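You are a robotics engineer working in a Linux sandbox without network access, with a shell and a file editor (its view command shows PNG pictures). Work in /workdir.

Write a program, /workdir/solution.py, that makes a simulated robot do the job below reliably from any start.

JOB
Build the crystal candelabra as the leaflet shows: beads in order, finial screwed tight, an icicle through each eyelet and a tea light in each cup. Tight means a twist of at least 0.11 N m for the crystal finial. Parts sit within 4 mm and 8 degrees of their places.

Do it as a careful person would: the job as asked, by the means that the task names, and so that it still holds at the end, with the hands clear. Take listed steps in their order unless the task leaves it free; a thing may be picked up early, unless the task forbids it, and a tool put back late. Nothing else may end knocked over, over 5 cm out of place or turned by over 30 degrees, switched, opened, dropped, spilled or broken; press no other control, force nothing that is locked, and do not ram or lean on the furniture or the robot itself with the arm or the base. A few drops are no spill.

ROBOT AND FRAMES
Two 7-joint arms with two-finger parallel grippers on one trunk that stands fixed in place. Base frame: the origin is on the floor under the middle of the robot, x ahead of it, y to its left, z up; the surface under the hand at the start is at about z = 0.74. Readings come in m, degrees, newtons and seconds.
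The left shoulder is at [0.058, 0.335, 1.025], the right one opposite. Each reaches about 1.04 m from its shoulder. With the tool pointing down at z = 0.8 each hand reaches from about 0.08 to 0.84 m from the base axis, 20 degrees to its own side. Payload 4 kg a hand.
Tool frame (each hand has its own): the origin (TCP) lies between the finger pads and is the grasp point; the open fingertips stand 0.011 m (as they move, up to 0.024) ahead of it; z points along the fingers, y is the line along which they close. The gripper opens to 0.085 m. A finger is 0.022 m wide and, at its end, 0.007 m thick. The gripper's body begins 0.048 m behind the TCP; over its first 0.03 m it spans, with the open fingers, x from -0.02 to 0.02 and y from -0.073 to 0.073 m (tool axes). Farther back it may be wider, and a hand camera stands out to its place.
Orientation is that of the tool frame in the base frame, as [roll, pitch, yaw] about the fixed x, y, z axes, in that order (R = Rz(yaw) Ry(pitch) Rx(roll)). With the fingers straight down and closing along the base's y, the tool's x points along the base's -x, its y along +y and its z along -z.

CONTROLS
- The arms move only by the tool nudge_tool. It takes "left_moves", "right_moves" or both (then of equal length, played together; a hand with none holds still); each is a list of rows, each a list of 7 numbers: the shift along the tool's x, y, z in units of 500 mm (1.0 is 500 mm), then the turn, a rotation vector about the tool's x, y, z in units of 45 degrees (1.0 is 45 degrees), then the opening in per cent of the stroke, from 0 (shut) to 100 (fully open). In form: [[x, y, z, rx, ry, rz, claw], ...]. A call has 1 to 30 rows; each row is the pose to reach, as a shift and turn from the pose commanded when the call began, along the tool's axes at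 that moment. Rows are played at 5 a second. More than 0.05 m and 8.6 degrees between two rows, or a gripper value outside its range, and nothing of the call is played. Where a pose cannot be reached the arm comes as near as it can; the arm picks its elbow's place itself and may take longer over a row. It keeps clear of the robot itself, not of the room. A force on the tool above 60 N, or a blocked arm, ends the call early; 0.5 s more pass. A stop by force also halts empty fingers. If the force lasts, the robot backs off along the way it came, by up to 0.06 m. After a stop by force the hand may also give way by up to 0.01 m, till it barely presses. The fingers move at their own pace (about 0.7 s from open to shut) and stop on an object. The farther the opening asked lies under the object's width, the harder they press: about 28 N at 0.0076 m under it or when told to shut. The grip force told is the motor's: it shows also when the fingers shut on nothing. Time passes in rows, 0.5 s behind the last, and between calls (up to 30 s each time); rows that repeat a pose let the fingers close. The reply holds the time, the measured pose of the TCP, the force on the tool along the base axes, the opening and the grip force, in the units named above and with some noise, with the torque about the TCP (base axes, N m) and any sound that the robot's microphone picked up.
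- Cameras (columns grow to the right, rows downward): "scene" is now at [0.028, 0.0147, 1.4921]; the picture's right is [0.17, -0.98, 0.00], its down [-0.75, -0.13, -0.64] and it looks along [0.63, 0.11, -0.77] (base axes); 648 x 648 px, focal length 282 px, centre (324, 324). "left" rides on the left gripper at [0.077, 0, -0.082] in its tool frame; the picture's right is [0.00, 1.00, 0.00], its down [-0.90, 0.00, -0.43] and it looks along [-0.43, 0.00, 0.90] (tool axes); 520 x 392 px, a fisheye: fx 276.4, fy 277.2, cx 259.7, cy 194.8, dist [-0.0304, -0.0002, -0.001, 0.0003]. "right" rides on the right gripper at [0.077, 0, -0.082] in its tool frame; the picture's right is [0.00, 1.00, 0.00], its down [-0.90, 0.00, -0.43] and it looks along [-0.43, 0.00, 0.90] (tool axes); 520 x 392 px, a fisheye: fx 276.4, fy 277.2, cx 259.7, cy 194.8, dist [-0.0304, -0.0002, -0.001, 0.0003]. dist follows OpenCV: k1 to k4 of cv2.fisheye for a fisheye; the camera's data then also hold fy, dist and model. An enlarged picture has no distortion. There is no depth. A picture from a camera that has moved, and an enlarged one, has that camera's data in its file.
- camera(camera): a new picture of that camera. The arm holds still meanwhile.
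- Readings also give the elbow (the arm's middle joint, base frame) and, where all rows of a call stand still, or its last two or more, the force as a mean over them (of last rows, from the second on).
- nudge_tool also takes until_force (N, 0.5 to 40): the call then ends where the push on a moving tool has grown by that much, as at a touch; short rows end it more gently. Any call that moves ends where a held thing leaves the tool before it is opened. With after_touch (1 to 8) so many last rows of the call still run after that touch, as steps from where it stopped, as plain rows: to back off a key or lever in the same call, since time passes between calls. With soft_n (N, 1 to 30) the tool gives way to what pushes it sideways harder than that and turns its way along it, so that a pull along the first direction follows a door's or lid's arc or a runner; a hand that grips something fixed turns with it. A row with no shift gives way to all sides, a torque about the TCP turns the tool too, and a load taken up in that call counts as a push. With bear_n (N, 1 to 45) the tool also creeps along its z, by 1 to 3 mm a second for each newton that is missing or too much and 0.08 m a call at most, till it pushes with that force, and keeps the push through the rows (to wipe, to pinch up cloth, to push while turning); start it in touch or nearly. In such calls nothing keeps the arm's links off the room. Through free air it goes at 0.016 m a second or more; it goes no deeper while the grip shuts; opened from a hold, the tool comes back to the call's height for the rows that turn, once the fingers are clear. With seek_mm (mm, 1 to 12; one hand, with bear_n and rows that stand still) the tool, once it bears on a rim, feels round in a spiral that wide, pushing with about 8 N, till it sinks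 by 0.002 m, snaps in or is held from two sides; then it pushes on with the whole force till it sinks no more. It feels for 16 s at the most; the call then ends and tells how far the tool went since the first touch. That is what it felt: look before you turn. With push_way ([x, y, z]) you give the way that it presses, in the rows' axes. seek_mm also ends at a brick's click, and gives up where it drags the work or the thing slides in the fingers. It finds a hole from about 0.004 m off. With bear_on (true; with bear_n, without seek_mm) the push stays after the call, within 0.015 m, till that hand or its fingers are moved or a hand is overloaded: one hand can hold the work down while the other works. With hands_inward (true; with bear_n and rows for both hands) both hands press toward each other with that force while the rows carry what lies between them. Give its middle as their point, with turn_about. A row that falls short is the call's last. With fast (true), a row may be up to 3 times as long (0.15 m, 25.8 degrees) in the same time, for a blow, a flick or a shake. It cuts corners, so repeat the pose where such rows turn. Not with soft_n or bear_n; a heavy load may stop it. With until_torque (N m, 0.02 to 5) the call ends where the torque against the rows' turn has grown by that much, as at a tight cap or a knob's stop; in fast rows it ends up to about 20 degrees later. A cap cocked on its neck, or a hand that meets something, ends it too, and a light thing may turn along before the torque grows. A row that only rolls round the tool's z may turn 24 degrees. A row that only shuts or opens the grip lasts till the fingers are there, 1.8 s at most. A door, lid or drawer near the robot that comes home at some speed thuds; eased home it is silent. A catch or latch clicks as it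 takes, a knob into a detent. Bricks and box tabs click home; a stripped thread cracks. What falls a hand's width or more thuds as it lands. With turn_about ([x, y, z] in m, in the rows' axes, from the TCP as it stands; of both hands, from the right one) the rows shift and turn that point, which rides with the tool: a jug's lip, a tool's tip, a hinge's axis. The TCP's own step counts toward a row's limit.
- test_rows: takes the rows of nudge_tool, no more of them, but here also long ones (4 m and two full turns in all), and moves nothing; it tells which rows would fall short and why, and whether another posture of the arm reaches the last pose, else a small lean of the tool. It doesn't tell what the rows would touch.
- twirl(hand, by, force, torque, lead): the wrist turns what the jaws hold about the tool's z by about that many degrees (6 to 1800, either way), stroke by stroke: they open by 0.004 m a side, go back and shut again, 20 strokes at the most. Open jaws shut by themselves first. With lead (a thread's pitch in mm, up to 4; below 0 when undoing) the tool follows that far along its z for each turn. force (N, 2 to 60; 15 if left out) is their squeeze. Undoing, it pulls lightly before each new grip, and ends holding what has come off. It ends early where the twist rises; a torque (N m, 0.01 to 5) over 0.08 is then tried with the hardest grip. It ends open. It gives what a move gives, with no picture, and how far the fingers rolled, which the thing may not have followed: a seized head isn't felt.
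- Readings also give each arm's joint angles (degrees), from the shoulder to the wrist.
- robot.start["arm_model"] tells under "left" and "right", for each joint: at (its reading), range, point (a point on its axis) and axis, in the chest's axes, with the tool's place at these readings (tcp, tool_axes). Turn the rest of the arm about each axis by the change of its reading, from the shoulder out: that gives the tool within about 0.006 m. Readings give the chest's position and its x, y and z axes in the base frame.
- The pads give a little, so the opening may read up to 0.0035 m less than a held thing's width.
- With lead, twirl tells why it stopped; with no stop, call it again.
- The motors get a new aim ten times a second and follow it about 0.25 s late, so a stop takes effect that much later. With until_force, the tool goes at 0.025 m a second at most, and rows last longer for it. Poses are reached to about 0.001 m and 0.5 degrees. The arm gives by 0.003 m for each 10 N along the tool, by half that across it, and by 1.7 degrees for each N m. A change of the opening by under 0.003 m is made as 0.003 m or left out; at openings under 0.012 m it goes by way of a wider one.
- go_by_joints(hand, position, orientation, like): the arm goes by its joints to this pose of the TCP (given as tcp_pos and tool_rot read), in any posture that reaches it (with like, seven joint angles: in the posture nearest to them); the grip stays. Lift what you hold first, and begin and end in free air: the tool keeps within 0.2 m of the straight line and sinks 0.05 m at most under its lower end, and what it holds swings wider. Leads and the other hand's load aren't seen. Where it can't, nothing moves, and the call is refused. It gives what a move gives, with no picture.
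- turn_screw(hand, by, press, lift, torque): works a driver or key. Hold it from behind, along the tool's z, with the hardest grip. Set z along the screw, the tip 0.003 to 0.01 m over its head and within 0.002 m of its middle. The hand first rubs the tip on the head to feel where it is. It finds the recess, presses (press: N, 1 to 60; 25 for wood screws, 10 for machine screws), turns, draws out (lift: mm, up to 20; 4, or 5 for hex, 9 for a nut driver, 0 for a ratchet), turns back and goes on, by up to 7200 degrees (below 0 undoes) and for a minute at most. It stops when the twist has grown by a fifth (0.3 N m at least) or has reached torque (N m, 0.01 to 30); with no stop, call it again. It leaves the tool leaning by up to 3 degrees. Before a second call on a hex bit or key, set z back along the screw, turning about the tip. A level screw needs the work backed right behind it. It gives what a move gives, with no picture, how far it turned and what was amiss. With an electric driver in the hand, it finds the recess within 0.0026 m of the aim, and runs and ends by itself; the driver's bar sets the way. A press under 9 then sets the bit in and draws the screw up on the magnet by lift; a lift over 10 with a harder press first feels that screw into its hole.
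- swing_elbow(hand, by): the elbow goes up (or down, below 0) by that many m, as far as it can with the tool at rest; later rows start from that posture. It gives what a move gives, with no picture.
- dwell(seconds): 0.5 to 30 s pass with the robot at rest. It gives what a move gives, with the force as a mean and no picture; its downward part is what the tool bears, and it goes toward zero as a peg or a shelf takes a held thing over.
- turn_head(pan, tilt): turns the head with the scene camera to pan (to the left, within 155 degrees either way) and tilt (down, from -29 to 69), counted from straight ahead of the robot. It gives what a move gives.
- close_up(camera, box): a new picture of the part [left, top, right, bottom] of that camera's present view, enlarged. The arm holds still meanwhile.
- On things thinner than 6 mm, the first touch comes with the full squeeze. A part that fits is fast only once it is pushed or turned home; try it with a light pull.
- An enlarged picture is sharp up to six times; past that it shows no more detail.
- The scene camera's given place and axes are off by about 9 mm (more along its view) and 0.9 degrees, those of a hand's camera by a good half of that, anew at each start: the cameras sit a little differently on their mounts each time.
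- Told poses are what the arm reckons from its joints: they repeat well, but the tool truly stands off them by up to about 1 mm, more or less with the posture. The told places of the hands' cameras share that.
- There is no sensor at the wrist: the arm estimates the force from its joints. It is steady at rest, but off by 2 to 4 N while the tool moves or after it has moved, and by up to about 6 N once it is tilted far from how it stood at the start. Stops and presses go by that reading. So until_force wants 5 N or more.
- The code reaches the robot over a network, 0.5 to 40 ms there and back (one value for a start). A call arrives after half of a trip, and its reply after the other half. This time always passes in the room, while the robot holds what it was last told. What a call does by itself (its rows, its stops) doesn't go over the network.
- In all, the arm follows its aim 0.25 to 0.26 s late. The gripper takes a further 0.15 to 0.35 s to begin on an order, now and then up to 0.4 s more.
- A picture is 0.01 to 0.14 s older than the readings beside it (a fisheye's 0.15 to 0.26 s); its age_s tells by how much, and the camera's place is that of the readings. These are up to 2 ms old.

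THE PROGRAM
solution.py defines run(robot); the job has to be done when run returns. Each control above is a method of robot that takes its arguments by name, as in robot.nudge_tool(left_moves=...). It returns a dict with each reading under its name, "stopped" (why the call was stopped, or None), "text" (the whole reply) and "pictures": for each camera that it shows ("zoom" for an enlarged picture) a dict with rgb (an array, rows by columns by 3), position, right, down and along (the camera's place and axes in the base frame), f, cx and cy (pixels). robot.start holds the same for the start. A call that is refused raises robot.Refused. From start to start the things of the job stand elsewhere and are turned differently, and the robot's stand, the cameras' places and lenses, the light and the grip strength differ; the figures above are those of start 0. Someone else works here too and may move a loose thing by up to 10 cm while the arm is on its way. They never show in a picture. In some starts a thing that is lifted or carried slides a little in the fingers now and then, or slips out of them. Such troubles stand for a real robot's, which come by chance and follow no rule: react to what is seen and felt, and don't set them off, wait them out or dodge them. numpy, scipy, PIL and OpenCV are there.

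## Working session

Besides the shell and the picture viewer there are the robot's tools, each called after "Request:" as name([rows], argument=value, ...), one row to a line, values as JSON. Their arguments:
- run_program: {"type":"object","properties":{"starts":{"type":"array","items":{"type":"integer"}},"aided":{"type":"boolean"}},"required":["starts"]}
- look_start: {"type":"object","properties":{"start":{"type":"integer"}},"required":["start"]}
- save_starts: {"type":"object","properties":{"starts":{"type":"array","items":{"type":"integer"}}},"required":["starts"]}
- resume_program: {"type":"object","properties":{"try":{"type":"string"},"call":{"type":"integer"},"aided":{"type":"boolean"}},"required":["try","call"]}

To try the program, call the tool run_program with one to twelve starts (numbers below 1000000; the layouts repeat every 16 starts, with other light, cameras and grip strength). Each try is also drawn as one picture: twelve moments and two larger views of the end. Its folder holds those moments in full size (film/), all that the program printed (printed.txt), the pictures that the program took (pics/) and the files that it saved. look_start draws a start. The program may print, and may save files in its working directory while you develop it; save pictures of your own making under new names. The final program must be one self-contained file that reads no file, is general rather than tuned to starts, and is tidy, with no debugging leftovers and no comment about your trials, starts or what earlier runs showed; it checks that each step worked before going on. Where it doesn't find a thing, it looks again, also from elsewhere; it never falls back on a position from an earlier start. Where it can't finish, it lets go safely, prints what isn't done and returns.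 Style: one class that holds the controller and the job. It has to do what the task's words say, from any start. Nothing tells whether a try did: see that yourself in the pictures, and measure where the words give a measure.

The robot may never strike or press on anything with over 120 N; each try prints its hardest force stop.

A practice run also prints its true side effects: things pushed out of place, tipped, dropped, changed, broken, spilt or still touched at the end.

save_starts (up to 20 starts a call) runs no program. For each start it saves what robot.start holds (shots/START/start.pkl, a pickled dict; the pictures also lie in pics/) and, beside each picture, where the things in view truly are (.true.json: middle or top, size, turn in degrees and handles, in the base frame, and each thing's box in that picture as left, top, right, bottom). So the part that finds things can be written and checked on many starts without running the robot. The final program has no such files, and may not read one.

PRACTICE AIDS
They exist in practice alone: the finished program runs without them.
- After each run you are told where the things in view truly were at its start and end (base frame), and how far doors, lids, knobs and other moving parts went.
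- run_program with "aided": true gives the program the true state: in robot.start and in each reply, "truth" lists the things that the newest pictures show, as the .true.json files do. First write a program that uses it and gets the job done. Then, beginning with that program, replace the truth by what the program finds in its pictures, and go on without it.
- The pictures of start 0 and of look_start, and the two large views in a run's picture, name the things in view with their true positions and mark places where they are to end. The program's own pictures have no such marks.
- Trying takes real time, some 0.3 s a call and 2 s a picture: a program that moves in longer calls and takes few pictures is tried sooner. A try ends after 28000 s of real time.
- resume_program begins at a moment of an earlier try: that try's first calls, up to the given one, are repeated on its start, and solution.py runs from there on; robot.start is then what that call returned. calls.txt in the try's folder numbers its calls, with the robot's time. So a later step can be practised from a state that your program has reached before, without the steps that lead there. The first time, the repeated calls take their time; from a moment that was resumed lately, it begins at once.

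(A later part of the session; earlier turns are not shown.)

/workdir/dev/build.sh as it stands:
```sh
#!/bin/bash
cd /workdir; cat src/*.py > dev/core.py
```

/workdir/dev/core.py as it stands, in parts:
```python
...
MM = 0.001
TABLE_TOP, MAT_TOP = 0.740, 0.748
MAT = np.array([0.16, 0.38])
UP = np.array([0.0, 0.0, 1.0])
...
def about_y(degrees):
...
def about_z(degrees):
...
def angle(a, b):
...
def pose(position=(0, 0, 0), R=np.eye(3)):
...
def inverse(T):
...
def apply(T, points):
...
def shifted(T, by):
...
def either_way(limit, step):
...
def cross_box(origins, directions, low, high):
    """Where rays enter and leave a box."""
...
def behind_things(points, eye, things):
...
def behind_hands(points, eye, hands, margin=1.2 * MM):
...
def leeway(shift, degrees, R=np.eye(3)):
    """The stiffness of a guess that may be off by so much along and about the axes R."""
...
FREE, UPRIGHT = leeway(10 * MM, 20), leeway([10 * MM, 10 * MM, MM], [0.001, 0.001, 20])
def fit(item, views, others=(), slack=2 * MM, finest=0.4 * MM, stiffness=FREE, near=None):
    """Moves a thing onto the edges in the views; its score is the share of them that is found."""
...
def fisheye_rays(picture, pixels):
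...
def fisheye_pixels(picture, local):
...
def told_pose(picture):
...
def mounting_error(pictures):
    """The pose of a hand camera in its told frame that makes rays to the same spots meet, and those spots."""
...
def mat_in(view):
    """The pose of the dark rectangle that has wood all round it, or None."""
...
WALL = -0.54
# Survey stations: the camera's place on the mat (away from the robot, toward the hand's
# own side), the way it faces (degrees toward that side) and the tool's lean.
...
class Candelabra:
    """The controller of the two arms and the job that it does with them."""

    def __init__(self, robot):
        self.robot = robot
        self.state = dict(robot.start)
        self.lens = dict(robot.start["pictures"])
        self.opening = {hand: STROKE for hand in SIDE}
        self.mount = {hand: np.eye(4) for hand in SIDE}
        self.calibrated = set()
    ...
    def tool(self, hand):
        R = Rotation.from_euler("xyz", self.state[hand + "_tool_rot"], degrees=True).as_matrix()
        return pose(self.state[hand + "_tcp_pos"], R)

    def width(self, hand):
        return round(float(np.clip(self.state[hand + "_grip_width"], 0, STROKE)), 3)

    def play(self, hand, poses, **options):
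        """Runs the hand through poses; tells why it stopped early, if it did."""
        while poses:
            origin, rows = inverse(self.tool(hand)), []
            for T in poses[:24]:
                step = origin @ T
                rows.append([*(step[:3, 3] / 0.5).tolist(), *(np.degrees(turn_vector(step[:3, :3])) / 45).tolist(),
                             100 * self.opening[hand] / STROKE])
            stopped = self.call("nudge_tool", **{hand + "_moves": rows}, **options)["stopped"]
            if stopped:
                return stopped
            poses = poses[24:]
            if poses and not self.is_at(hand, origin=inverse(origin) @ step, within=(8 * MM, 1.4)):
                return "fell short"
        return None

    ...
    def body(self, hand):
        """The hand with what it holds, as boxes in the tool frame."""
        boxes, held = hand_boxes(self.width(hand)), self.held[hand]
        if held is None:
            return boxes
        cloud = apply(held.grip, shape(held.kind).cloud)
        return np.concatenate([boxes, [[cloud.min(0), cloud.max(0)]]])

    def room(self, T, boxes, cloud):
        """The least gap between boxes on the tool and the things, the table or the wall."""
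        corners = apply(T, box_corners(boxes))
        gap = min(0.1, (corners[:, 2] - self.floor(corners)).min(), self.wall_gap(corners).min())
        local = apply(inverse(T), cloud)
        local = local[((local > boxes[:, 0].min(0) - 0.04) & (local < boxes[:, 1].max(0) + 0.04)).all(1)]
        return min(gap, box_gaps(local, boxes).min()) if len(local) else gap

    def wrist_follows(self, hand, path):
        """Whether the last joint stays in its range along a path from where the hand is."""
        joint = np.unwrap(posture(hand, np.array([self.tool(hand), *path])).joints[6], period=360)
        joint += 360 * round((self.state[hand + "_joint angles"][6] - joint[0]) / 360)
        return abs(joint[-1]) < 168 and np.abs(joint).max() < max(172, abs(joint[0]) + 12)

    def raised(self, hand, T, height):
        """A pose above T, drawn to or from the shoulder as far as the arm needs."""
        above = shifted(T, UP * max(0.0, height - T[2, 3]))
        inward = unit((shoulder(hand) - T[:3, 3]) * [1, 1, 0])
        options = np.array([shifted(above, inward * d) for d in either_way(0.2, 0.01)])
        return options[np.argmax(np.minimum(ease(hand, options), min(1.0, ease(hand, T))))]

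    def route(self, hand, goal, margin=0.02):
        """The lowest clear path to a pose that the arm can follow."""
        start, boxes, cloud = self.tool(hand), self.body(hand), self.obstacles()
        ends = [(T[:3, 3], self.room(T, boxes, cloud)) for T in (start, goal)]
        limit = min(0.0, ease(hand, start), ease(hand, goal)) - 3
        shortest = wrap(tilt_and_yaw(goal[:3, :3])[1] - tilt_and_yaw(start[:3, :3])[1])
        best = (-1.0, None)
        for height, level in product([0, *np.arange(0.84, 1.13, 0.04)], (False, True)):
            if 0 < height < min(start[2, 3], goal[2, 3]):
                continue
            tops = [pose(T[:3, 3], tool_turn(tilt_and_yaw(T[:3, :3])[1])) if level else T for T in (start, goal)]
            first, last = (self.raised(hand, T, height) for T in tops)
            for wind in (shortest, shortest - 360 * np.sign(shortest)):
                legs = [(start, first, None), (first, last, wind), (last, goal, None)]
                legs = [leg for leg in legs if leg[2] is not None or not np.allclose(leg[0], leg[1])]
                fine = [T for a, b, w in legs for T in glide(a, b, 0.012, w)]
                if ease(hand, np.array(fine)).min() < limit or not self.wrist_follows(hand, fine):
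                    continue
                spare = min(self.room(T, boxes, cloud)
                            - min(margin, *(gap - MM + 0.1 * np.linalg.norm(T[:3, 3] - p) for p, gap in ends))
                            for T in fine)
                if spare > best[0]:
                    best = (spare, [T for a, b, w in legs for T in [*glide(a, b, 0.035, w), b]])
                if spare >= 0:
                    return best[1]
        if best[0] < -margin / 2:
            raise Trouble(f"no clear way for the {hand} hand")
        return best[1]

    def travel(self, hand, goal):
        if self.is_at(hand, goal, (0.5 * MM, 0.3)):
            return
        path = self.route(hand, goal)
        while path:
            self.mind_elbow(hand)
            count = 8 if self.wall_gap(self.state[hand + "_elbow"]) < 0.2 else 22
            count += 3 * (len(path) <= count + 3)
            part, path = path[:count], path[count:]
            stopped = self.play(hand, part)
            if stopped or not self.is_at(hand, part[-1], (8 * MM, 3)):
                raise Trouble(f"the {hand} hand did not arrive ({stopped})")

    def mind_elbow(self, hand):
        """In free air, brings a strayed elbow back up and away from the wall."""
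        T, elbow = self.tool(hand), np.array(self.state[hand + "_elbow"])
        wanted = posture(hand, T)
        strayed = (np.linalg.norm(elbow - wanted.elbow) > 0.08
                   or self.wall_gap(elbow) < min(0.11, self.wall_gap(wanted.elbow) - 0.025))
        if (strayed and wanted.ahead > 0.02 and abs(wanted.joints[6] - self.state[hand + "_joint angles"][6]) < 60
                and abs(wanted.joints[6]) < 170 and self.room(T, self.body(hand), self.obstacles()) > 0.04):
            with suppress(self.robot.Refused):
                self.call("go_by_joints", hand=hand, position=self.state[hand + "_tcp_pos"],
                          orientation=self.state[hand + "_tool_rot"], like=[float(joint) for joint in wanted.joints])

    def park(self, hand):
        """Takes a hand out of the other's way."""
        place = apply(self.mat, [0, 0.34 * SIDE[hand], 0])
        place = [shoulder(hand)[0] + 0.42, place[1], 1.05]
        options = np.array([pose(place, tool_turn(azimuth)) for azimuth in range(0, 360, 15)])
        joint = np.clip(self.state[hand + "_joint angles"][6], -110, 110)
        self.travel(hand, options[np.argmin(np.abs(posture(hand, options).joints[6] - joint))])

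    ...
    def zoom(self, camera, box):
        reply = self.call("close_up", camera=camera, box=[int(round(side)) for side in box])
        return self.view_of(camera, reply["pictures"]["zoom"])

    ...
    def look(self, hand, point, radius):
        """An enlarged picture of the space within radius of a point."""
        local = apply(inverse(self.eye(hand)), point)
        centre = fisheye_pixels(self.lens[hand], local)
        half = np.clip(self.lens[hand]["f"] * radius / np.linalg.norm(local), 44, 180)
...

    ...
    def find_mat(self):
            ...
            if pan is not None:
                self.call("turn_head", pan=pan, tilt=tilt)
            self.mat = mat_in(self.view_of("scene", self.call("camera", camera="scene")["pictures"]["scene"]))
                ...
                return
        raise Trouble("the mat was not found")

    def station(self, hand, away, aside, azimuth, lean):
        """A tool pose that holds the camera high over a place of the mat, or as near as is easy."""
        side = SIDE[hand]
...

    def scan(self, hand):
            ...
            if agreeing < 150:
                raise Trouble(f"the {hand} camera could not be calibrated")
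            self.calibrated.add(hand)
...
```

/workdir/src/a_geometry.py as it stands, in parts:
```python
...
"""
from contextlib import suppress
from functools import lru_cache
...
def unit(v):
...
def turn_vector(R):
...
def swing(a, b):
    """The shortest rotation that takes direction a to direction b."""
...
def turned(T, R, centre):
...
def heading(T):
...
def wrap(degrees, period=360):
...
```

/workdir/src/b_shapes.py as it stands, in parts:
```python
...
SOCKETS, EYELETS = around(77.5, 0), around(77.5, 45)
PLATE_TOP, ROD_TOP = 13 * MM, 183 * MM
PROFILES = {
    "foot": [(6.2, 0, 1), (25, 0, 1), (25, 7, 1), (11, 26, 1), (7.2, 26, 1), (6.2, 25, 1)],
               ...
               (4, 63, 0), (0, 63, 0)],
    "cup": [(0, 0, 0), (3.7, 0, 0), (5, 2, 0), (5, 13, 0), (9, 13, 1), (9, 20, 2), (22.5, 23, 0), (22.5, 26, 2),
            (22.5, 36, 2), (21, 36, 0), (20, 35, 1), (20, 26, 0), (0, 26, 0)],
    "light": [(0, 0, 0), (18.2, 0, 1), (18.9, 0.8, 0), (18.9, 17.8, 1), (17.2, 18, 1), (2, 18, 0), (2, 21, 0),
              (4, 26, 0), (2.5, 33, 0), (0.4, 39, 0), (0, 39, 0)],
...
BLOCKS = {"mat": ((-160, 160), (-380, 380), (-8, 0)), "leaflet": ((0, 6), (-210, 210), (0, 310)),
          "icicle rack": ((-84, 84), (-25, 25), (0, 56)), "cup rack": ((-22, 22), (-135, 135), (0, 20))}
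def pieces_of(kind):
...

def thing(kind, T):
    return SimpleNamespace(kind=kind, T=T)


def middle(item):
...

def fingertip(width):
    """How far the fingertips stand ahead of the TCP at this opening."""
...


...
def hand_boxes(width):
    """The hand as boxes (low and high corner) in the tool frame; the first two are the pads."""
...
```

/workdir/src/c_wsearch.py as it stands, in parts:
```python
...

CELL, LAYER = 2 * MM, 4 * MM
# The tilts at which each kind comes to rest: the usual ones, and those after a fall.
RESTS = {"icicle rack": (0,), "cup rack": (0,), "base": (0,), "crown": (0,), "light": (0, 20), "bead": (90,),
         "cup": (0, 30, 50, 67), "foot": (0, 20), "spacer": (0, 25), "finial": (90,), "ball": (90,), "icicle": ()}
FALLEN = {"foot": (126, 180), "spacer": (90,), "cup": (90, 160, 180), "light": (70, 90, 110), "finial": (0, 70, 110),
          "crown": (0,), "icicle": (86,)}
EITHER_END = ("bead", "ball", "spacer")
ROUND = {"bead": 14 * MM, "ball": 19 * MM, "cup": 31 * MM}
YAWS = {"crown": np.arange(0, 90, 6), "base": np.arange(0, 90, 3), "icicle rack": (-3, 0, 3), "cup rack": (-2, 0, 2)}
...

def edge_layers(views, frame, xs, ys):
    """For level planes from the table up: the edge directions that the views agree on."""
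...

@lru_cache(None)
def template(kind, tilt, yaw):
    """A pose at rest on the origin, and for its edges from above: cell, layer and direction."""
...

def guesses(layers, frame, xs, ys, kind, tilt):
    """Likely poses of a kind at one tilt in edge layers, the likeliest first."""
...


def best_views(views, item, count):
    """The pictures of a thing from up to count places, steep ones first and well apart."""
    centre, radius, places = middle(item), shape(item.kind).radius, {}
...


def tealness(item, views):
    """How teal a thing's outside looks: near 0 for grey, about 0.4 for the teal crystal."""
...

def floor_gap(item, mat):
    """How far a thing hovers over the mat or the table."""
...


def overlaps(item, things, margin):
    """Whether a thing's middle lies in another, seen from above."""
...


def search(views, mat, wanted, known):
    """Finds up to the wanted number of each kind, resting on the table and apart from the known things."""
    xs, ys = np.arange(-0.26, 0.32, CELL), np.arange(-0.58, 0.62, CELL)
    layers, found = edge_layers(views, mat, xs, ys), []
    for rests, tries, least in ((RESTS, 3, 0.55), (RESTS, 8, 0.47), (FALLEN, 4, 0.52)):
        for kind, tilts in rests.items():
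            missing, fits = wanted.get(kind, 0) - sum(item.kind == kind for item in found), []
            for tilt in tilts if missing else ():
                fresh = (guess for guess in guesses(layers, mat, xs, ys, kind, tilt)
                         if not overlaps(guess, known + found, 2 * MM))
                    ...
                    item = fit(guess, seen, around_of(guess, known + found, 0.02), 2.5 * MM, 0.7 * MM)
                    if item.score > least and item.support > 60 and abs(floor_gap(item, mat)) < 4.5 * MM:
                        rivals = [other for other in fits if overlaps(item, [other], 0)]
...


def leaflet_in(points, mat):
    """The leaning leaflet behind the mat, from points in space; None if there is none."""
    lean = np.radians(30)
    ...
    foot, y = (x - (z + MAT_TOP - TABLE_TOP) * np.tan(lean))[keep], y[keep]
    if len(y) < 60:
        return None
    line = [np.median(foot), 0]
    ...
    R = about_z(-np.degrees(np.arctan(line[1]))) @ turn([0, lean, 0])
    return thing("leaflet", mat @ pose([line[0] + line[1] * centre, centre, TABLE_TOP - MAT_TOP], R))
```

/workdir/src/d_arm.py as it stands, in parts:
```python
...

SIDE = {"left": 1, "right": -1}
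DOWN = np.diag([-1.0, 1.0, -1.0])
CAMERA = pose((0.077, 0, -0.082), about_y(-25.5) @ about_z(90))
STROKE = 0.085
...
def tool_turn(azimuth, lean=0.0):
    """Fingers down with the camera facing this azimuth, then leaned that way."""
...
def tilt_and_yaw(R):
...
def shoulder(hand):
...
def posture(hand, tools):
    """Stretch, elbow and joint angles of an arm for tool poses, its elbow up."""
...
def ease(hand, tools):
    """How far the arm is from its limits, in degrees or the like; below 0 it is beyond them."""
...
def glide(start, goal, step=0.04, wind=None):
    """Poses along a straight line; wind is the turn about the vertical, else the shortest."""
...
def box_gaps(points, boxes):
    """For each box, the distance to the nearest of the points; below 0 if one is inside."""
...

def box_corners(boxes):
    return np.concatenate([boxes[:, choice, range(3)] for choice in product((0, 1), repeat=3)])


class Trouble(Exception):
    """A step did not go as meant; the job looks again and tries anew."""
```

```bash
cd /workdir && python - <<'E'
p='src/b_shapes.py'; s=open(p).read()
old=s[s.index('    "cup": ['):s.index('    "light": [')]
s=s.replace(old,'''    "cup": [(0, 0, 0), (3.7, 0, 0), (5, 2, 0), (5, 13, 0), (9, 13, 1), (9, 19, 2), (22.5, 22, 0), (22.5, 25, 2),
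            (22.5, 35, 2), (21, 35, 0), (20, 34, 1), (20, 25, 0), (0, 25, 0)],
''')
old=s[s.index('@lru_cache(None)\ndef shape'):s.index('def thing(')]
s=s.replace(old,'''def box_surface(low, high, step):
    axes = [np.linspace(a, b, int((b - a) / step) + 2) for a, b in zip(low, high)]
    points = np.stack(np.meshgrid(*axes), axis=-1).reshape(-1, 3)
    return points[((points == low) | (points == high)).any(1)]


@lru_cache(None)
def shape(kind):
    pieces = pieces_of(kind)
    edges, solids = np.vstack([edges for edges, _ in pieces]), [solid for _, solid in pieces if solid]
    faces = [box_surface(solid.low, solid.high, max(5 * MM, (solid.high - solid.low).max() / 36))
             for solid in solids if solid.section is None]
    points = np.vstack([edges[:, :3], *faces])
    centre = (points.min(0) + points.max(0)) / 2
    cloud = points[np.unique(np.round(points / (3 * MM)), axis=0, return_index=True)[1]]
    return SimpleNamespace(edges=edges, solids=solids, cloud=cloud, centre=centre,
                           radius=np.linalg.norm(points - centre, axis=1).max(), height=points[:, 2].max(),
                           width=np.hypot(points[:, 0], points[:, 1]).max())


''')
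s=s.replace('''def fingertip(width):''','''def cloud_of(things):
    return np.vstack([np.zeros((1, 3)), *(apply(item.T, shape(item.kind).cloud) for item in things)])


def tilt_of(item):
    return angle(item.T[:3, 2], UP)


def fingertip(width):''')
s=s.replace('''PLATE_TOP, ROD_TOP = 13 * MM, 183 * MM
''','')
open(p,'w').write(s)

p='src/c_wsearch.py'; s=open(p).read()
s=s.replace('"cup": 31 * MM}','"cup": 30 * MM}')
old=s[s.index('def floor_gap'):s.index('def overlaps')]
s=s.replace(old,'''def floor_under(points, mat, rim=2 * MM):
    """The height of the mat or the table under points."""
    return np.where((np.abs(apply(inverse(mat), points)[..., :2]) < MAT + rim).all(-1), MAT_TOP, TABLE_TOP)


def rests(item, mat):
    """Whether a thing neither hovers over the mat or the table nor is sunk in them."""
    points = cloud_of([item])[1:]
    gaps = [(points[:, 2] - floor_under(points, mat, rim)).min() for rim in (4 * MM, -4 * MM)]
    return gaps[0] < 4 * MM and gaps[1] > -4.5 * MM


''')
s=s.replace('''def search(views, mat, wanted, known):
    """Finds up to the wanted number of each kind, resting on the table and apart from the known things."""
    xs, ys = np.arange(-0.26, 0.32, CELL), np.arange(-0.58, 0.62, CELL)
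    layers, found = edge_layers(views, mat, xs, ys), []
    for rests, tries, least in ((RESTS, 3, 0.55), (RESTS, 8, 0.47), (FALLEN, 4, 0.52)):
        for kind, tilts in rests.items():''','''def search(views, layers, mat, wanted, known):
    """Finds up to the wanted number of each kind, resting on the table and apart from the known things."""
    found = []
    for postures, tries, least in ((RESTS, 3, 0.55), (RESTS, 8, 0.47), (FALLEN, 4, 0.52)):
        for kind, tilts in postures.items():''')
s=s.replace("guesses(layers, mat, xs, ys, kind, tilt)","guesses(layers, mat, kind, tilt)")
s=s.replace("abs(floor_gap(item, mat)) < 4.5 * MM","rests(item, mat)")
s=s.replace("def guesses(layers, frame, xs, ys, kind, tilt):","def guesses(layers, frame, kind, tilt):")
s=s.replace("def edge_layers(views, frame, xs, ys):","def edge_layers(views, frame):")
a=s.index('def edge_layers'); b=s.index('def best_views')
import re
s=s[:a]+re.sub(r'\bys\b','YS',re.sub(r'\bxs\b','XS',s[a:b]))+s[b:]
s=s.replace('''CELL, LAYER = 2 * MM, 4 * MM
''','''CELL, LAYER = 2 * MM, 4 * MM
XS, YS = np.arange(-0.26, 0.32, CELL), np.arange(-0.58, 0.62, CELL)
''')
s=s.replace('''def leaflet_in(''','''def icicles_in(rack, views):
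    """The icicles that hang in their rack."""
    found = []
    for x in (-63, -21, 21, 63):
        guess = thing("icicle", rack.T @ pose(np.array([x, 0, 8]) * MM))
        seen = best_views(views, guess, 4)
        if tealness(guess, seen) > 0.12:
            found.append(fit(guess, seen, [rack], stiffness=UPRIGHT))
    return found


def leaflet_in(''')
open(p,'w').write(s)

p='src/d_arm.py'; s=open(p).read()
s=s.replace('''class Trouble(''','''def strain(hand, tools):
    """What it costs an arm to work at these poses; infinite where it cannot."""
    lean, roll = np.degrees(np.arccos(np.clip(-tools[..., 2, 2], -1, 1))), np.abs(tools[..., 2, 1])
    spare = np.minimum(ease(hand, tools), 158 - np.abs(posture(hand, tools).joints[6]))
    cost = (lean / 40) ** 2 + 3 * roll + 2 * np.exp(-np.maximum(spare, 0) / 12)
    return np.where((spare > 1) & (lean < 53) & (roll < 0.42), cost, np.inf)


def way_out(T, rise):
    """From a grip: the pose straight above it, and the one drawn back along the fingers from there."""
    lifted = shifted(T, UP * rise)
    return lifted, lifted @ pose((0, 0, -0.06))


# ------------------------------------------------------------------------- grips

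# The width between the pads, the band of a part's height that they press on, and how low they may reach.
BANDS = {"foot": (48.5, 0, 7, 1.5), "spacer": (27.6, 1, 9, 1.5), "bead": (32.5, 10.6, 17.4, 6),
         "ball": (42.8, 14.4, 23.6, 10), "crown": (26, 9, 18, 9.7), "finial": (26, 21, 31.5, 16),
         "icicle": (14.4, 49, 59, 49.5), "cup": (45, 22, 35, 20), "light": (37.8, 1, 18, 11.5)}
GAPE, SQUEEZE, RELEASE = 14 * MM, 5.5 * MM, 9 * MM


def girth(kind):
    return BANDS[kind][0] * MM


@lru_cache(None)
def padded_hand(width):
    """The hand's boxes with a margin all round, but for the tips of the pads."""
    margin = np.full((len(hand_boxes(width)), 3), 2.5 * MM)
    margin[:2], margin[2:4] = (0, 1.5 * MM, 0), 1.5 * MM
    return hand_boxes(width) + np.stack([-margin, margin], axis=1)


@lru_cache(None)
def grips(kind):
    """Tool poses in a part's frame, with their cost and the length of the part's axis that they leave free."""
    width, bottom, top, lowest = np.array(BANDS[kind]) * MM
    tip, boxes, found = fingertip(width), hand_boxes(width), []
    band = np.linspace(bottom, top, 30)[:, None] * UP
    for pitch, lift, aside in product(either_way(90, 15), (0, -3.5, 3), either_way(10, 2.5)):
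        R = about_y(pitch) @ DOWN
        corners = np.array([[-11 * MM, 0, tip], [11 * MM, 0, tip]]) @ R.T
        T = pose([aside * MM - corners[:, 0].mean(), 0, lowest + lift * MM - corners[:, 2].min()], R)
        x, _, z = apply(inverse(T), band).T
        inside = np.clip(np.minimum(11 * MM - np.abs(x), tip - z) / (3 * MM), 0, 1)
        hold = inside.mean() * max(1.0, (top - bottom) / (8 * MM))
        if hold > 0.28 and box_gaps(apply(inverse(T), shape(kind).cloud), boxes[4:]).min() > 3 * MM:
            enter, leave = cross_box(inverse(T)[:3, 3], R[2], boxes[4:, 0] - 9 * MM, boxes[4:, 1] + 9 * MM)
            cost = 2 * max(0.0, 1 - hold) + abs(inside @ x) / inside.sum() / (15 * MM) + abs(pitch) / 90 + abs(lift) / 20
            found.append(SimpleNamespace(T=T, pitch=pitch, cost=cost, free=enter[leave > enter].min(initial=1.0)))
    return found


def spins(kind, T):
    """The poses in which a part is the same as at T."""
    if kind != "crown":
        T = pose(T[:3, 3], about_z(np.degrees(np.arctan2(T[1, 2], T[0, 2]))) @ about_y(angle(T[:3, 2], UP)))
    return np.array([T @ pose(R=about_z(yaw)) for yaw in range(0, 360, 90 if kind == "crown" else 15)])


def upturned(item):
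    return item.T @ pose(UP * shape(item.kind).height, about_y(180))


class Trouble(''')
open(p,'w').write(s)
E
bash dev/build.sh; cd dev; python -c "
from devbot import *
for k in BANDS:
    g=grips(k); print(k,len(g),len(shape(k).cloud))
    for p in (0,15,-15,30,-30,45,-45,90):
        q=[x for x in g if x.pitch==p]
        if q: b=min(q,key=lambda x:x.cost); print('   ',p,len(q),round(b.cost,2),round(b.free*1e3),end=';')
    print()
print([(k,len(shape(k).cloud)) for k in ['base',*BLOCKS]])
"
```

```text
foot 94 556
    0 16 0.23 58;    15 11 0.94 62;    -15 11 0.94 62;    30 5 1.23 69;    -30 5 1.23 69;    45 4 1.35 129;    -45 4 1.35 1000;    90 8 1.59 1000;
spacer 139 200
    0 25 0.18 61;    15 14 0.65 65;    -15 14 0.65 65;    30 9 0.99 72;    -30 9 0.99 72;    45 7 1.14 132;    -45 7 1.14 1000;    90 12 1.44 1000;
bead 205 427
    0 27 0.0 68;    15 23 0.27 73;    -15 23 0.27 73;    30 17 0.56 120;    -30 17 0.56 119;    45 13 0.74 139;    -45 13 0.74 1000;    90 12 1.2 1000;
ball 217 712
    0 27 0.0 71;    15 24 0.22 75;    -15 24 0.22 75;    30 19 0.41 128;    -30 19 0.41 125;    45 15 0.66 144;    -45 15 0.66 1000;    90 12 1.13 1000;
crown 123 2973
    0 25 0.18 69;    15 17 0.44 73;    -15 17 0.44 73;    30 11 0.87 128;    -30 11 0.87 122;    45 8 1.04 141;    -45 8 1.04 1000;
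finial 229 557
    0 27 0.0 79;    15 24 0.2 83;    -15 24 0.2 83;    30 21 0.36 134;    -30 21 0.36 133;    45 17 0.56 155;    -45 17 0.56 1000;    90 12 1.05 1000;
icicle 181 178
    0 25 0.02 80;    15 20 0.41 79;    -15 20 0.41 79;    30 15 0.69 83;    -30 15 0.69 83;    45 10 0.86 91;    -45 10 0.86 91;    90 12 1.38 1000;
cup 227 606
    0 27 0.0 81;    15 24 0.21 85;    -15 24 0.21 85;    30 20 0.35 138;    -30 20 0.35 135;    45 17 0.63 154;    -45 17 0.63 1000;    90 12 1.16 1000;
light 112 356
    0 16 0.18 70;    15 13 0.84 74;    -15 13 0.84 74;    30 8 1.12 80;    -30 8 1.12 80;    45 6 1.19 141;    -45 6 1.19 1000;    90 8 1.52 1000;
[('base', 1944), ('mat', 2228), ('leaflet', 2672), ('icicle rack', 1838), ('cup rack', 912)]
```

```bash
cd /workdir && python - <<'E'
p='src/d_arm.py'; s=open(p).read()
s=s.replace("for pitch, lift, aside in product(either_way(90, 15), (0, -3.5, 3), either_way(10, 2.5)):","for pitch, lift, aside in product(PITCHES, (0, -3.5, 3), either_way(10, 2.5)):")
s=s.replace("GAPE, SQUEEZE","PITCHES = (0, 12, -12, 24, -24, 36, -36, 45, -45, 60, -60, 75, -75, 90, -90)\nGAPE, SQUEEZE")
open(p,'w').write(s)
E
cat > src/e_control.py <<'E'


# --------------------------------------------------------------------------- job

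WALL = -0.54
# Survey stations: the camera's place on the mat (away from the robot, toward the hand's
# own side), the way it faces (degrees toward that side) and the tool's lean.
STATIONS = [(-0.10, 0.20, 50, 12), (-0.03, -0.04, 90, 0), (-0.03, 0.13, 90, 0), (-0.03, 0.28, 90, 5),
            (0.11, 0.28, 180, -8), (0.11, 0.08, 200, -12), (-0.03, 0.22, 270, 10)]
ELSEWHERE = [(0, 0, 0, 0), (-0.06, 0.05, 25, 0), (0.05, 0.03, -25, 0)]


def step(kind, host, at, entry):
    """A part's place in the frame of an earlier part, and the height over it at which it first meets that part."""
    return SimpleNamespace(kind=kind, host=host, T=pose(np.array(at) * MM), entry=entry * MM)


# The leaflet's order.  Hosts are counted in this order too, from the base as 0.
STEM = [("foot", 13), ("bead", 39), ("spacer", 67), ("ball", 77), ("spacer", 115), ("crown", 125), ("bead", 143),
        ("finial", 171)]
STEPS = ([step(kind, 0, (0, 0, z), 183 - z) for kind, z in STEM]
         + [step("icicle", 6, (*at, -40), 48) for at in EYELETS]
         + [step("cup", 6, (*at, 2), 13) for at in SOCKETS]
         + [step("light", 13 + i, (0, 0, 25), 10) for i in range(4)])
FIXTURES = {"base": 1, "icicle rack": 1, "cup rack": 1}
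TORQUE = 0.16


class Candelabra:
    """The controller of the two arms and the job that it does with them."""

    def __init__(self, robot):
        self.robot = robot
        self.state = dict(robot.start)
        self.lens = dict(robot.start["pictures"])
        self.opening = {hand: STROKE for hand in SIDE}
        self.mount = {}
        self.parked = set()
        self.held = None
        self.mat = None
        self.scenery, self.built, self.loose = [], [], []
        self.surveys = 0

    # ---- controls

    def call(self, name, **arguments):
        reply = getattr(self.robot, name)(**arguments)
        self.state.update(reply)
        return reply

    def tool(self, hand):
        R = Rotation.from_euler("xyz", self.state[hand + "_tool_rot"], degrees=True).as_matrix()
        return pose(self.state[hand + "_tcp_pos"], R)

    def width(self, hand):
        return round(float(np.clip(self.state[hand + "_grip_width"], 0, STROKE)), 3)

    def play(self, hand, poses, **options):
        """Runs the hand through poses; tells why it stopped early, if it did."""
        while poses:
            origin, rows = inverse(self.tool(hand)), []
            for T in poses[:28]:
                row = origin @ T
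                rows.append([*(row[:3, 3] / 0.5).tolist(), *(np.degrees(turn_vector(row[:3, :3])) / 45).tolist(),
                             100 * self.opening[hand] / STROKE])
            stopped = self.call("nudge_tool", **{hand + "_moves": rows}, **options)["stopped"]
            if stopped:
                return stopped
            poses = poses[28:]
            if poses and not self.is_at(hand, T, 8 * MM, 1.4):
                return "fell short"
        return None

    def is_at(self, hand, T, distance, degrees):
        off = inverse(T) @ self.tool(hand)
        return np.linalg.norm(off[:3, 3]) < distance and np.degrees(np.linalg.norm(turn_vector(off[:3, :3]))) < degrees

    def move(self, hand, goal, row=0.02, **options):
        """A straight move that has to arrive."""
        stopped = self.play(hand, glide(self.tool(hand), goal, row) + [goal] * 2, **options)
        if stopped or not self.is_at(hand, goal, 4 * MM, 2):
            raise Trouble(f"the {hand} hand did not arrive ({stopped})")

    def set_opening(self, hand, width):
        self.opening[hand] = float(np.clip(width, 0, STROKE))
        self.play(hand, [self.tool(hand)] * 3)

    # ---- room to move

    def things(self):
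        return self.scenery + self.built + self.loose

    def wall_gap(self, points):
        return apply(inverse(self.mat), points)[..., 1] - WALL

    def berth(self, hand):
        return np.array([shoulder(hand)[0] + 0.42, apply(self.mat, [0, 0.34 * SIDE[hand], 0])[1], 1.05])

    def obstacles(self, hand, things=None):
        """Points on the things and round the berth of the other hand."""
        other = self.berth(OTHER[hand])
        return np.vstack([cloud_of(self.things() if things is None else things),
                          box_surface(other - [0.11, 0.11, 0.03], other + [0.11, 0.11, 0.4], 0.025)])

    def body(self, hand):
        """The hand with what it holds, as boxes in the tool frame."""
        boxes = hand_boxes(max(self.width(hand), round(self.opening[hand], 3)))
        if self.held is None or self.held.hand != hand:
            return boxes
        cloud = apply(self.held.grip, shape(self.held.kind).cloud)
        return np.concatenate([boxes, [[cloud.min(0), cloud.max(0)]]])

    def room(self, T, boxes, cloud):
        """The least gap between boxes on the tool and the things, the table or the wall."""
        corners = apply(T, box_corners(boxes))
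        floor = (corners[:, 2] - floor_under(corners, self.mat)).min()
        return min(floor, self.wall_gap(corners).min() - 0.01, gap_to(T, boxes, cloud))

    def wrist_follows(self, hand, path):
        """Whether the last joint stays in its range along a path from where the hand is."""
        joint = np.unwrap(posture(hand, np.array([self.tool(hand), *path])).joints[6], period=360)
        joint += 360 * round((self.state[hand + "_joint angles"][6] - joint[0]) / 360)
        return abs(joint[-1]) < 168 and np.abs(joint).max() < max(172, abs(joint[0]) + 12)

    def raised(self, hand, T, height):
        """A pose above T, drawn to or from the shoulder as far as the arm needs."""
        above = shifted(T, UP * max(0.0, height - T[2, 3]))
        inward = unit((shoulder(hand) - T[:3, 3]) * [1, 1, 0])
        options = np.array([shifted(above, inward * d) for d in either_way(0.2, 0.01)])
        return options[np.argmax(np.minimum(ease(hand, options), min(1.0, ease(hand, T))))]

    def route(self, hand, goal, margin=0.02):
        """The lowest clear path to a pose that the arm can follow."""
        start, boxes, cloud = self.tool(hand), self.body(hand), self.obstacles(hand)
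        ends = [(T[:3, 3], self.room(T, boxes, cloud)) for T in (start, goal)]
        limit = min(0.0, ease(hand, start), ease(hand, goal)) - 3
        shortest = wrap(tilt_and_yaw(goal[:3, :3])[1] - tilt_and_yaw(start[:3, :3])[1])
        best = (-margin / 2, None)
        for back, height, level in product((0, 0.07), [0, *np.arange(0.84, 1.13, 0.04)], (False, True)):
            if 0 < height < min(start[2, 3], goal[2, 3]):
                continue
            outer = [T @ pose((0, 0, -back)) for T in (start, goal)]
            tops = [pose(T[:3, 3], tool_turn(tilt_and_yaw(T[:3, :3])[1])) if level else T for T in outer]
            corners = [start, outer[0], *(self.raised(hand, T, height) for T in tops), outer[1], goal]
            for wind in (shortest, shortest - 360 * np.sign(shortest)):
                legs = [(a, b, wind if i == 2 else None) for i, (a, b) in enumerate(zip(corners, corners[1:]))
                        if i == 2 or not np.allclose(a, b)]
                fine = [T for a, b, w in legs for T in glide(a, b, 0.012, w)]
                if ease(hand, np.array(fine)).min() < limit or not self.wrist_follows(hand, fine):
                    continue
                spare = 0.0
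                for T in fine:
                    needed = min(margin, *(gap - MM + 0.1 * np.linalg.norm(T[:3, 3] - p) for p, gap in ends))
                    spare = min(spare, self.room(T, boxes, cloud) - needed)
                    if spare <= best[0]:
                        break
                else:
                    best = (spare, [T for a, b, w in legs for T in [*glide(a, b, 0.035, w), b]])
                    if spare > -2 * MM:
                        return best[1]
        if best[1] is None:
            raise Trouble(f"no clear way for the {hand} hand")
        return best[1]

    def travel(self, hand, goal):
        """Takes the hand to a pose round everything that is known, and lets it settle."""
        self.parked.discard(hand)
        path = self.route(hand, goal) + [goal] * 2
        while path:
            self.mind_elbow(hand)
            count = 8 if self.wall_gap(self.state[hand + "_elbow"]) < 0.2 else 22
            count += 5 * (len(path) <= count + 5)
            part, path = path[:count], path[count:]
            stopped = self.play(hand, part)
            if stopped or not self.is_at(hand, part[-1], 8 * MM, 3):
                raise Trouble(f"the {hand} hand did not arrive ({stopped})")

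    def mind_elbow(self, hand):
        """In free air, brings a strayed elbow back up and away from the wall."""
        T, elbow = self.tool(hand), np.array(self.state[hand + "_elbow"])
        wanted = posture(hand, T)
        strayed = (np.linalg.norm(elbow - wanted.elbow) > 0.08
                   or self.wall_gap(elbow) < min(0.11, self.wall_gap(wanted.elbow) - 0.025))
        if (strayed and wanted.ahead > 0.02 and abs(wanted.joints[6] - self.state[hand + "_joint angles"][6]) < 60
                and abs(wanted.joints[6]) < 170 and self.room(T, self.body(hand), self.obstacles(hand)) > 0.035):
            with suppress(self.robot.Refused):
                self.call("go_by_joints", hand=hand, position=self.state[hand + "_tcp_pos"],
                          orientation=self.state[hand + "_tool_rot"], like=[float(joint) for joint in wanted.joints])

    def park(self, hand):
        """Takes a hand out of the other's way."""
        if hand not in self.parked:
            options = np.array([pose(self.berth(hand), tool_turn(azimuth)) for azimuth in range(0, 360, 15)])
            joint = np.clip(self.state[hand + "_joint angles"][6], -110, 110)
            self.travel(hand, options[np.argmin(np.abs(posture(hand, options).joints[6] - joint))])
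            self.parked.add(hand)

    # ---- cameras

    def view_of(self, camera, picture):
        return SimpleNamespace(rgb=picture["rgb"], f=picture["f"], centre=np.array([picture["cx"], picture["cy"]]) - 0.5,
                               T=told_pose(picture) @ self.mount.get(camera, np.eye(4)), blurred={},
                               hands=[(self.tool(hand), self.width(hand)) for hand in SIDE])

    def zoom(self, camera, box):
        reply = self.call("close_up", camera=camera, box=[int(round(side)) for side in box])
        return self.view_of(camera, reply["pictures"]["zoom"])

    def eye(self, hand, T):
        return T @ CAMERA @ self.mount.get(hand, np.eye(4))

    def look(self, hand, point, radius):
        """An enlarged picture of the space within radius of a point."""
        local = apply(inverse(self.eye(hand, self.tool(hand))), point)
        centre = fisheye_pixels(self.lens[hand], local)
        half = np.clip(self.lens[hand]["f"] * radius / np.linalg.norm(local), 44, 180)
        centre = np.clip(centre, half, np.array(self.lens[hand]["rgb"].shape[1::-1]) - half)
        return self.zoom(hand, [*(centre - half), *(centre + half)])

    def in_hand(self, T):
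        return [] if self.held is None else [thing(self.held.kind, T @ self.held.grip)]

    def look_twice(self, hand, T, point, radius, hiders):
        """Pictures of a level ring round a point from the two best places near T."""
        probes = np.array([point + radius * about_z(yaw)[:, 0] for yaw in range(0, 360, 30)])
        boxes, cloud, places = self.body(hand), self.obstacles(hand), []
        needed = min(0.012, self.room(T, boxes, cloud) - 2 * MM)
        for shift in product(either_way(0.054, 0.018), either_way(0.054, 0.018), (0, 0.025)):
            V = shifted(T, shift)
            eye = self.eye(hand, V)
            pixels = fisheye_pixels(self.lens[hand], apply(inverse(eye), probes))
            seen = ((pixels > 25) & (pixels < np.array(self.lens[hand]["rgb"].shape[1::-1]) - 25)).all(1)
            seen &= ~behind_hands(probes, eye[:3, 3], [(V, self.width(hand))], 3 * MM)
            seen &= ~behind_things(probes, eye[:3, 3], hiders + self.in_hand(V))
            if ease(hand, V) > -1:
                places.append((seen.mean() - 2 * np.linalg.norm(shift), V, eye[:3, 3] - point))
        chosen = []
        for _ in range(2):
            places.sort(key=lambda place: -place[0] - sum(min(angle(place[2], way), 16) / 25 for *_, way in chosen))
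            chosen += islice((place for place in places if self.room(place[1], boxes, cloud) > needed), 1)
        views = []
        for _, V, _ in chosen[::-1]:
            self.travel(hand, V)
            views.append(self.look(hand, point, radius + 0.022))
        return views

    # ---- survey

    def find_mat(self):
        for pan, tilt in [(None, None), (0, 55), (20, 55), (-20, 55), (0, 40)]:
            if pan is not None:
                self.call("turn_head", pan=pan, tilt=tilt)
            self.mat = mat_in(self.view_of("scene", self.call("camera", camera="scene")["pictures"]["scene"]))
            if self.mat is not None:
                return
        raise Trouble("the mat was not found")

    def station(self, hand, away, aside, azimuth, lean):
        """A tool pose that holds the camera high over a place of the mat, or as near as is easy."""
        side, cloud = SIDE[hand], self.obstacles(hand)
        for change, inward in product(either_way(30, 15), either_way(0.24, 0.02)):
            R = tool_turn(heading(self.mat) + side * azimuth + change, lean)
            T = pose(apply(self.mat, [away - inward, side * aside, 0.39]) - R @ CAMERA[:3, 3], R)
            if (ease(hand, T) > 2 and abs(posture(hand, T).joints[6]) < 145
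                    and self.room(T, self.body(hand), cloud) > 0.03):
                return T
        return None

    def scan(self, hand):
        """Pictures of the table from the hand's stations; the first scan also calibrates its camera."""
        self.park(OTHER[hand])
        self.opening[hand] = STROKE
        views, wide, spots = [], [], np.zeros((0, 3))
        for place in np.add(STATIONS, ELSEWHERE[self.surveys % len(ELSEWHERE)]):
            T = self.station(hand, *place)
            if T is None:
                continue
            self.travel(hand, T)
            if hand not in self.mount:
                wide.append(self.call("camera", camera=hand)["pictures"][hand])
            eye = self.eye(hand, T)
            for column, row in product((140, 260, 380), (65, 185)):
                ray = eye[:3, :3] @ fisheye_rays(self.lens[hand], np.array([[column, row]]))[0]
                spot = apply(inverse(self.mat), eye[:3, 3] + ray * (MAT_TOP - eye[2, 3]) / ray[2])
                if -0.24 < spot[0] < 0.42 and -0.68 < spot[1] < 0.68:
                    views.append(self.zoom(hand, [column - 65, row - 65, column + 65, row + 65]))
        if wide:
            mount, spots = mounting_error(wide)
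            if len(spots) < 100:
                raise Trouble(f"the {hand} camera could not be calibrated")
            self.mount[hand] = mount
            for view in views:
                view.T = view.T @ mount
        return views, spots

    def survey(self):
        """Finds everything on the table anew."""
        if self.mat is None:
            self.find_mat()
        views, spots = zip(*(self.scan(hand) for hand in sorted(SIDE, key=self.parked.__contains__)))
        self.surveys += 1
        self.make_out(sum(views, []), np.vstack(spots))

    def make_out(self, views, spots):
        self.mat = fit(thing("mat", self.mat), views, (), 12 * MM, 1.5 * MM,
                       leeway([0.02, 0.02, 1e-5], [0.001, 0.001, 5])).T
        leaflet = [item for item in self.scenery if item.kind == "leaflet"] or leaflet_in(spots, self.mat, views)
        layers = edge_layers(views, self.mat)
        fixtures = {item.kind: item for item in search(views, layers, self.mat, FIXTURES, leaflet)}
        self.scenery = leaflet + [item for kind, item in fixtures.items() if kind != "base"]
        if len(fixtures) < len(FIXTURES):
            raise Trouble("not found: " + ", ".join(FIXTURES.keys() - fixtures))
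        base = fit(stood_up(fixtures["base"]), best_views(views, fixtures["base"], 6), self.built[1:], stiffness=UPRIGHT)
        self.built = self.built or [base]
        self.follow(self.built[0], base.T @ pose(R=about_z(90 * round(heading(inverse(base.T) @ self.built[0].T) / 90))))
        wanted = Counter(step.kind for step in self.steps_left())
        self.loose = icicles_in(fixtures["icicle rack"], views)
        wanted["icicle"] = max(0, wanted["icicle"] - len(self.loose))
        self.loose += search(views, layers, self.mat, wanted, self.things())

    def follow(self, part, T):
        """Notes that the candelabra stands so that this part of it is at T."""
        change = T @ inverse(part.T)
        for item in self.built:
            item.T = change @ item.T

    def steps_left(self):
        return STEPS[max(0, len(self.built) - 1):]
E
python - <<'E'
p='/workdir/src/d_arm.py'; s=open(p).read()
s=s.replace('''SIDE = {"left": 1, "right": -1}
''','''SIDE, OTHER = {"left": 1, "right": -1}, {"left": "right", "right": "left"}
''')
s=s.replace('''def box_corners(''','''def gap_to(T, boxes, cloud):
    """The least gap between boxes on the tool and a cloud, up to 0.04."""
    local = cv2.transform(cloud[None], inverse(T)[:3])
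    near = cv2.inRange(local, boxes[:, 0].min(0) - 0.04, boxes[:, 1].max(0) + 0.04) > 0
    return min(0.04, box_gaps(local[near], boxes).min()) if near.any() else 0.04


def box_corners(''')
open(p,'w').write(s)
p='/workdir/src/a_geometry.py'; s=open(p).read()
s=s.replace("from contextlib","from collections import Counter\nfrom contextlib")
open(p,'w').write(s)
p='/workdir/src/b_shapes.py'; s=open(p).read()
s=s.replace('''def fingertip(width):''','''def stood_up(item):
    """A nearly upright thing set quite upright about its middle."""
    return thing(item.kind, turned(item.T, swing(item.T[:3, 2], UP), middle(item)))


def fingertip(width):''')
open(p,'w').write(s)
p='/workdir/src/c_wsearch.py'; s=open(p).read()
s=s.replace('''def leaflet_in(points, mat):
    """The leaning leaflet behind the mat, from points in space; None if there is none."""''','''def leaflet_in(points, mat, views):
    """The leaning leaflet behind the mat, from points in space, in a list that is empty if there is none."""''')
s=s.replace('''    if len(y) < 60:
        return None''','''    if len(y) < 60:
        return []''')
s=s.replace('''    return thing("leaflet", mat @ pose([line[0] + line[1] * centre, centre, TABLE_TOP - MAT_TOP], R))''','''    T = mat @ pose([line[0] + line[1] * centre, centre, TABLE_TOP - MAT_TOP], R)
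    return [fit(thing("leaflet", T), views, (), 8 * MM, 2 * MM, leeway([0.002, 0.03, 0.002], [0.1, 0.1, 0.5], T[:3, :3]))]''')
open(p,'w').write(s)
E
```

```text
(no output)
```

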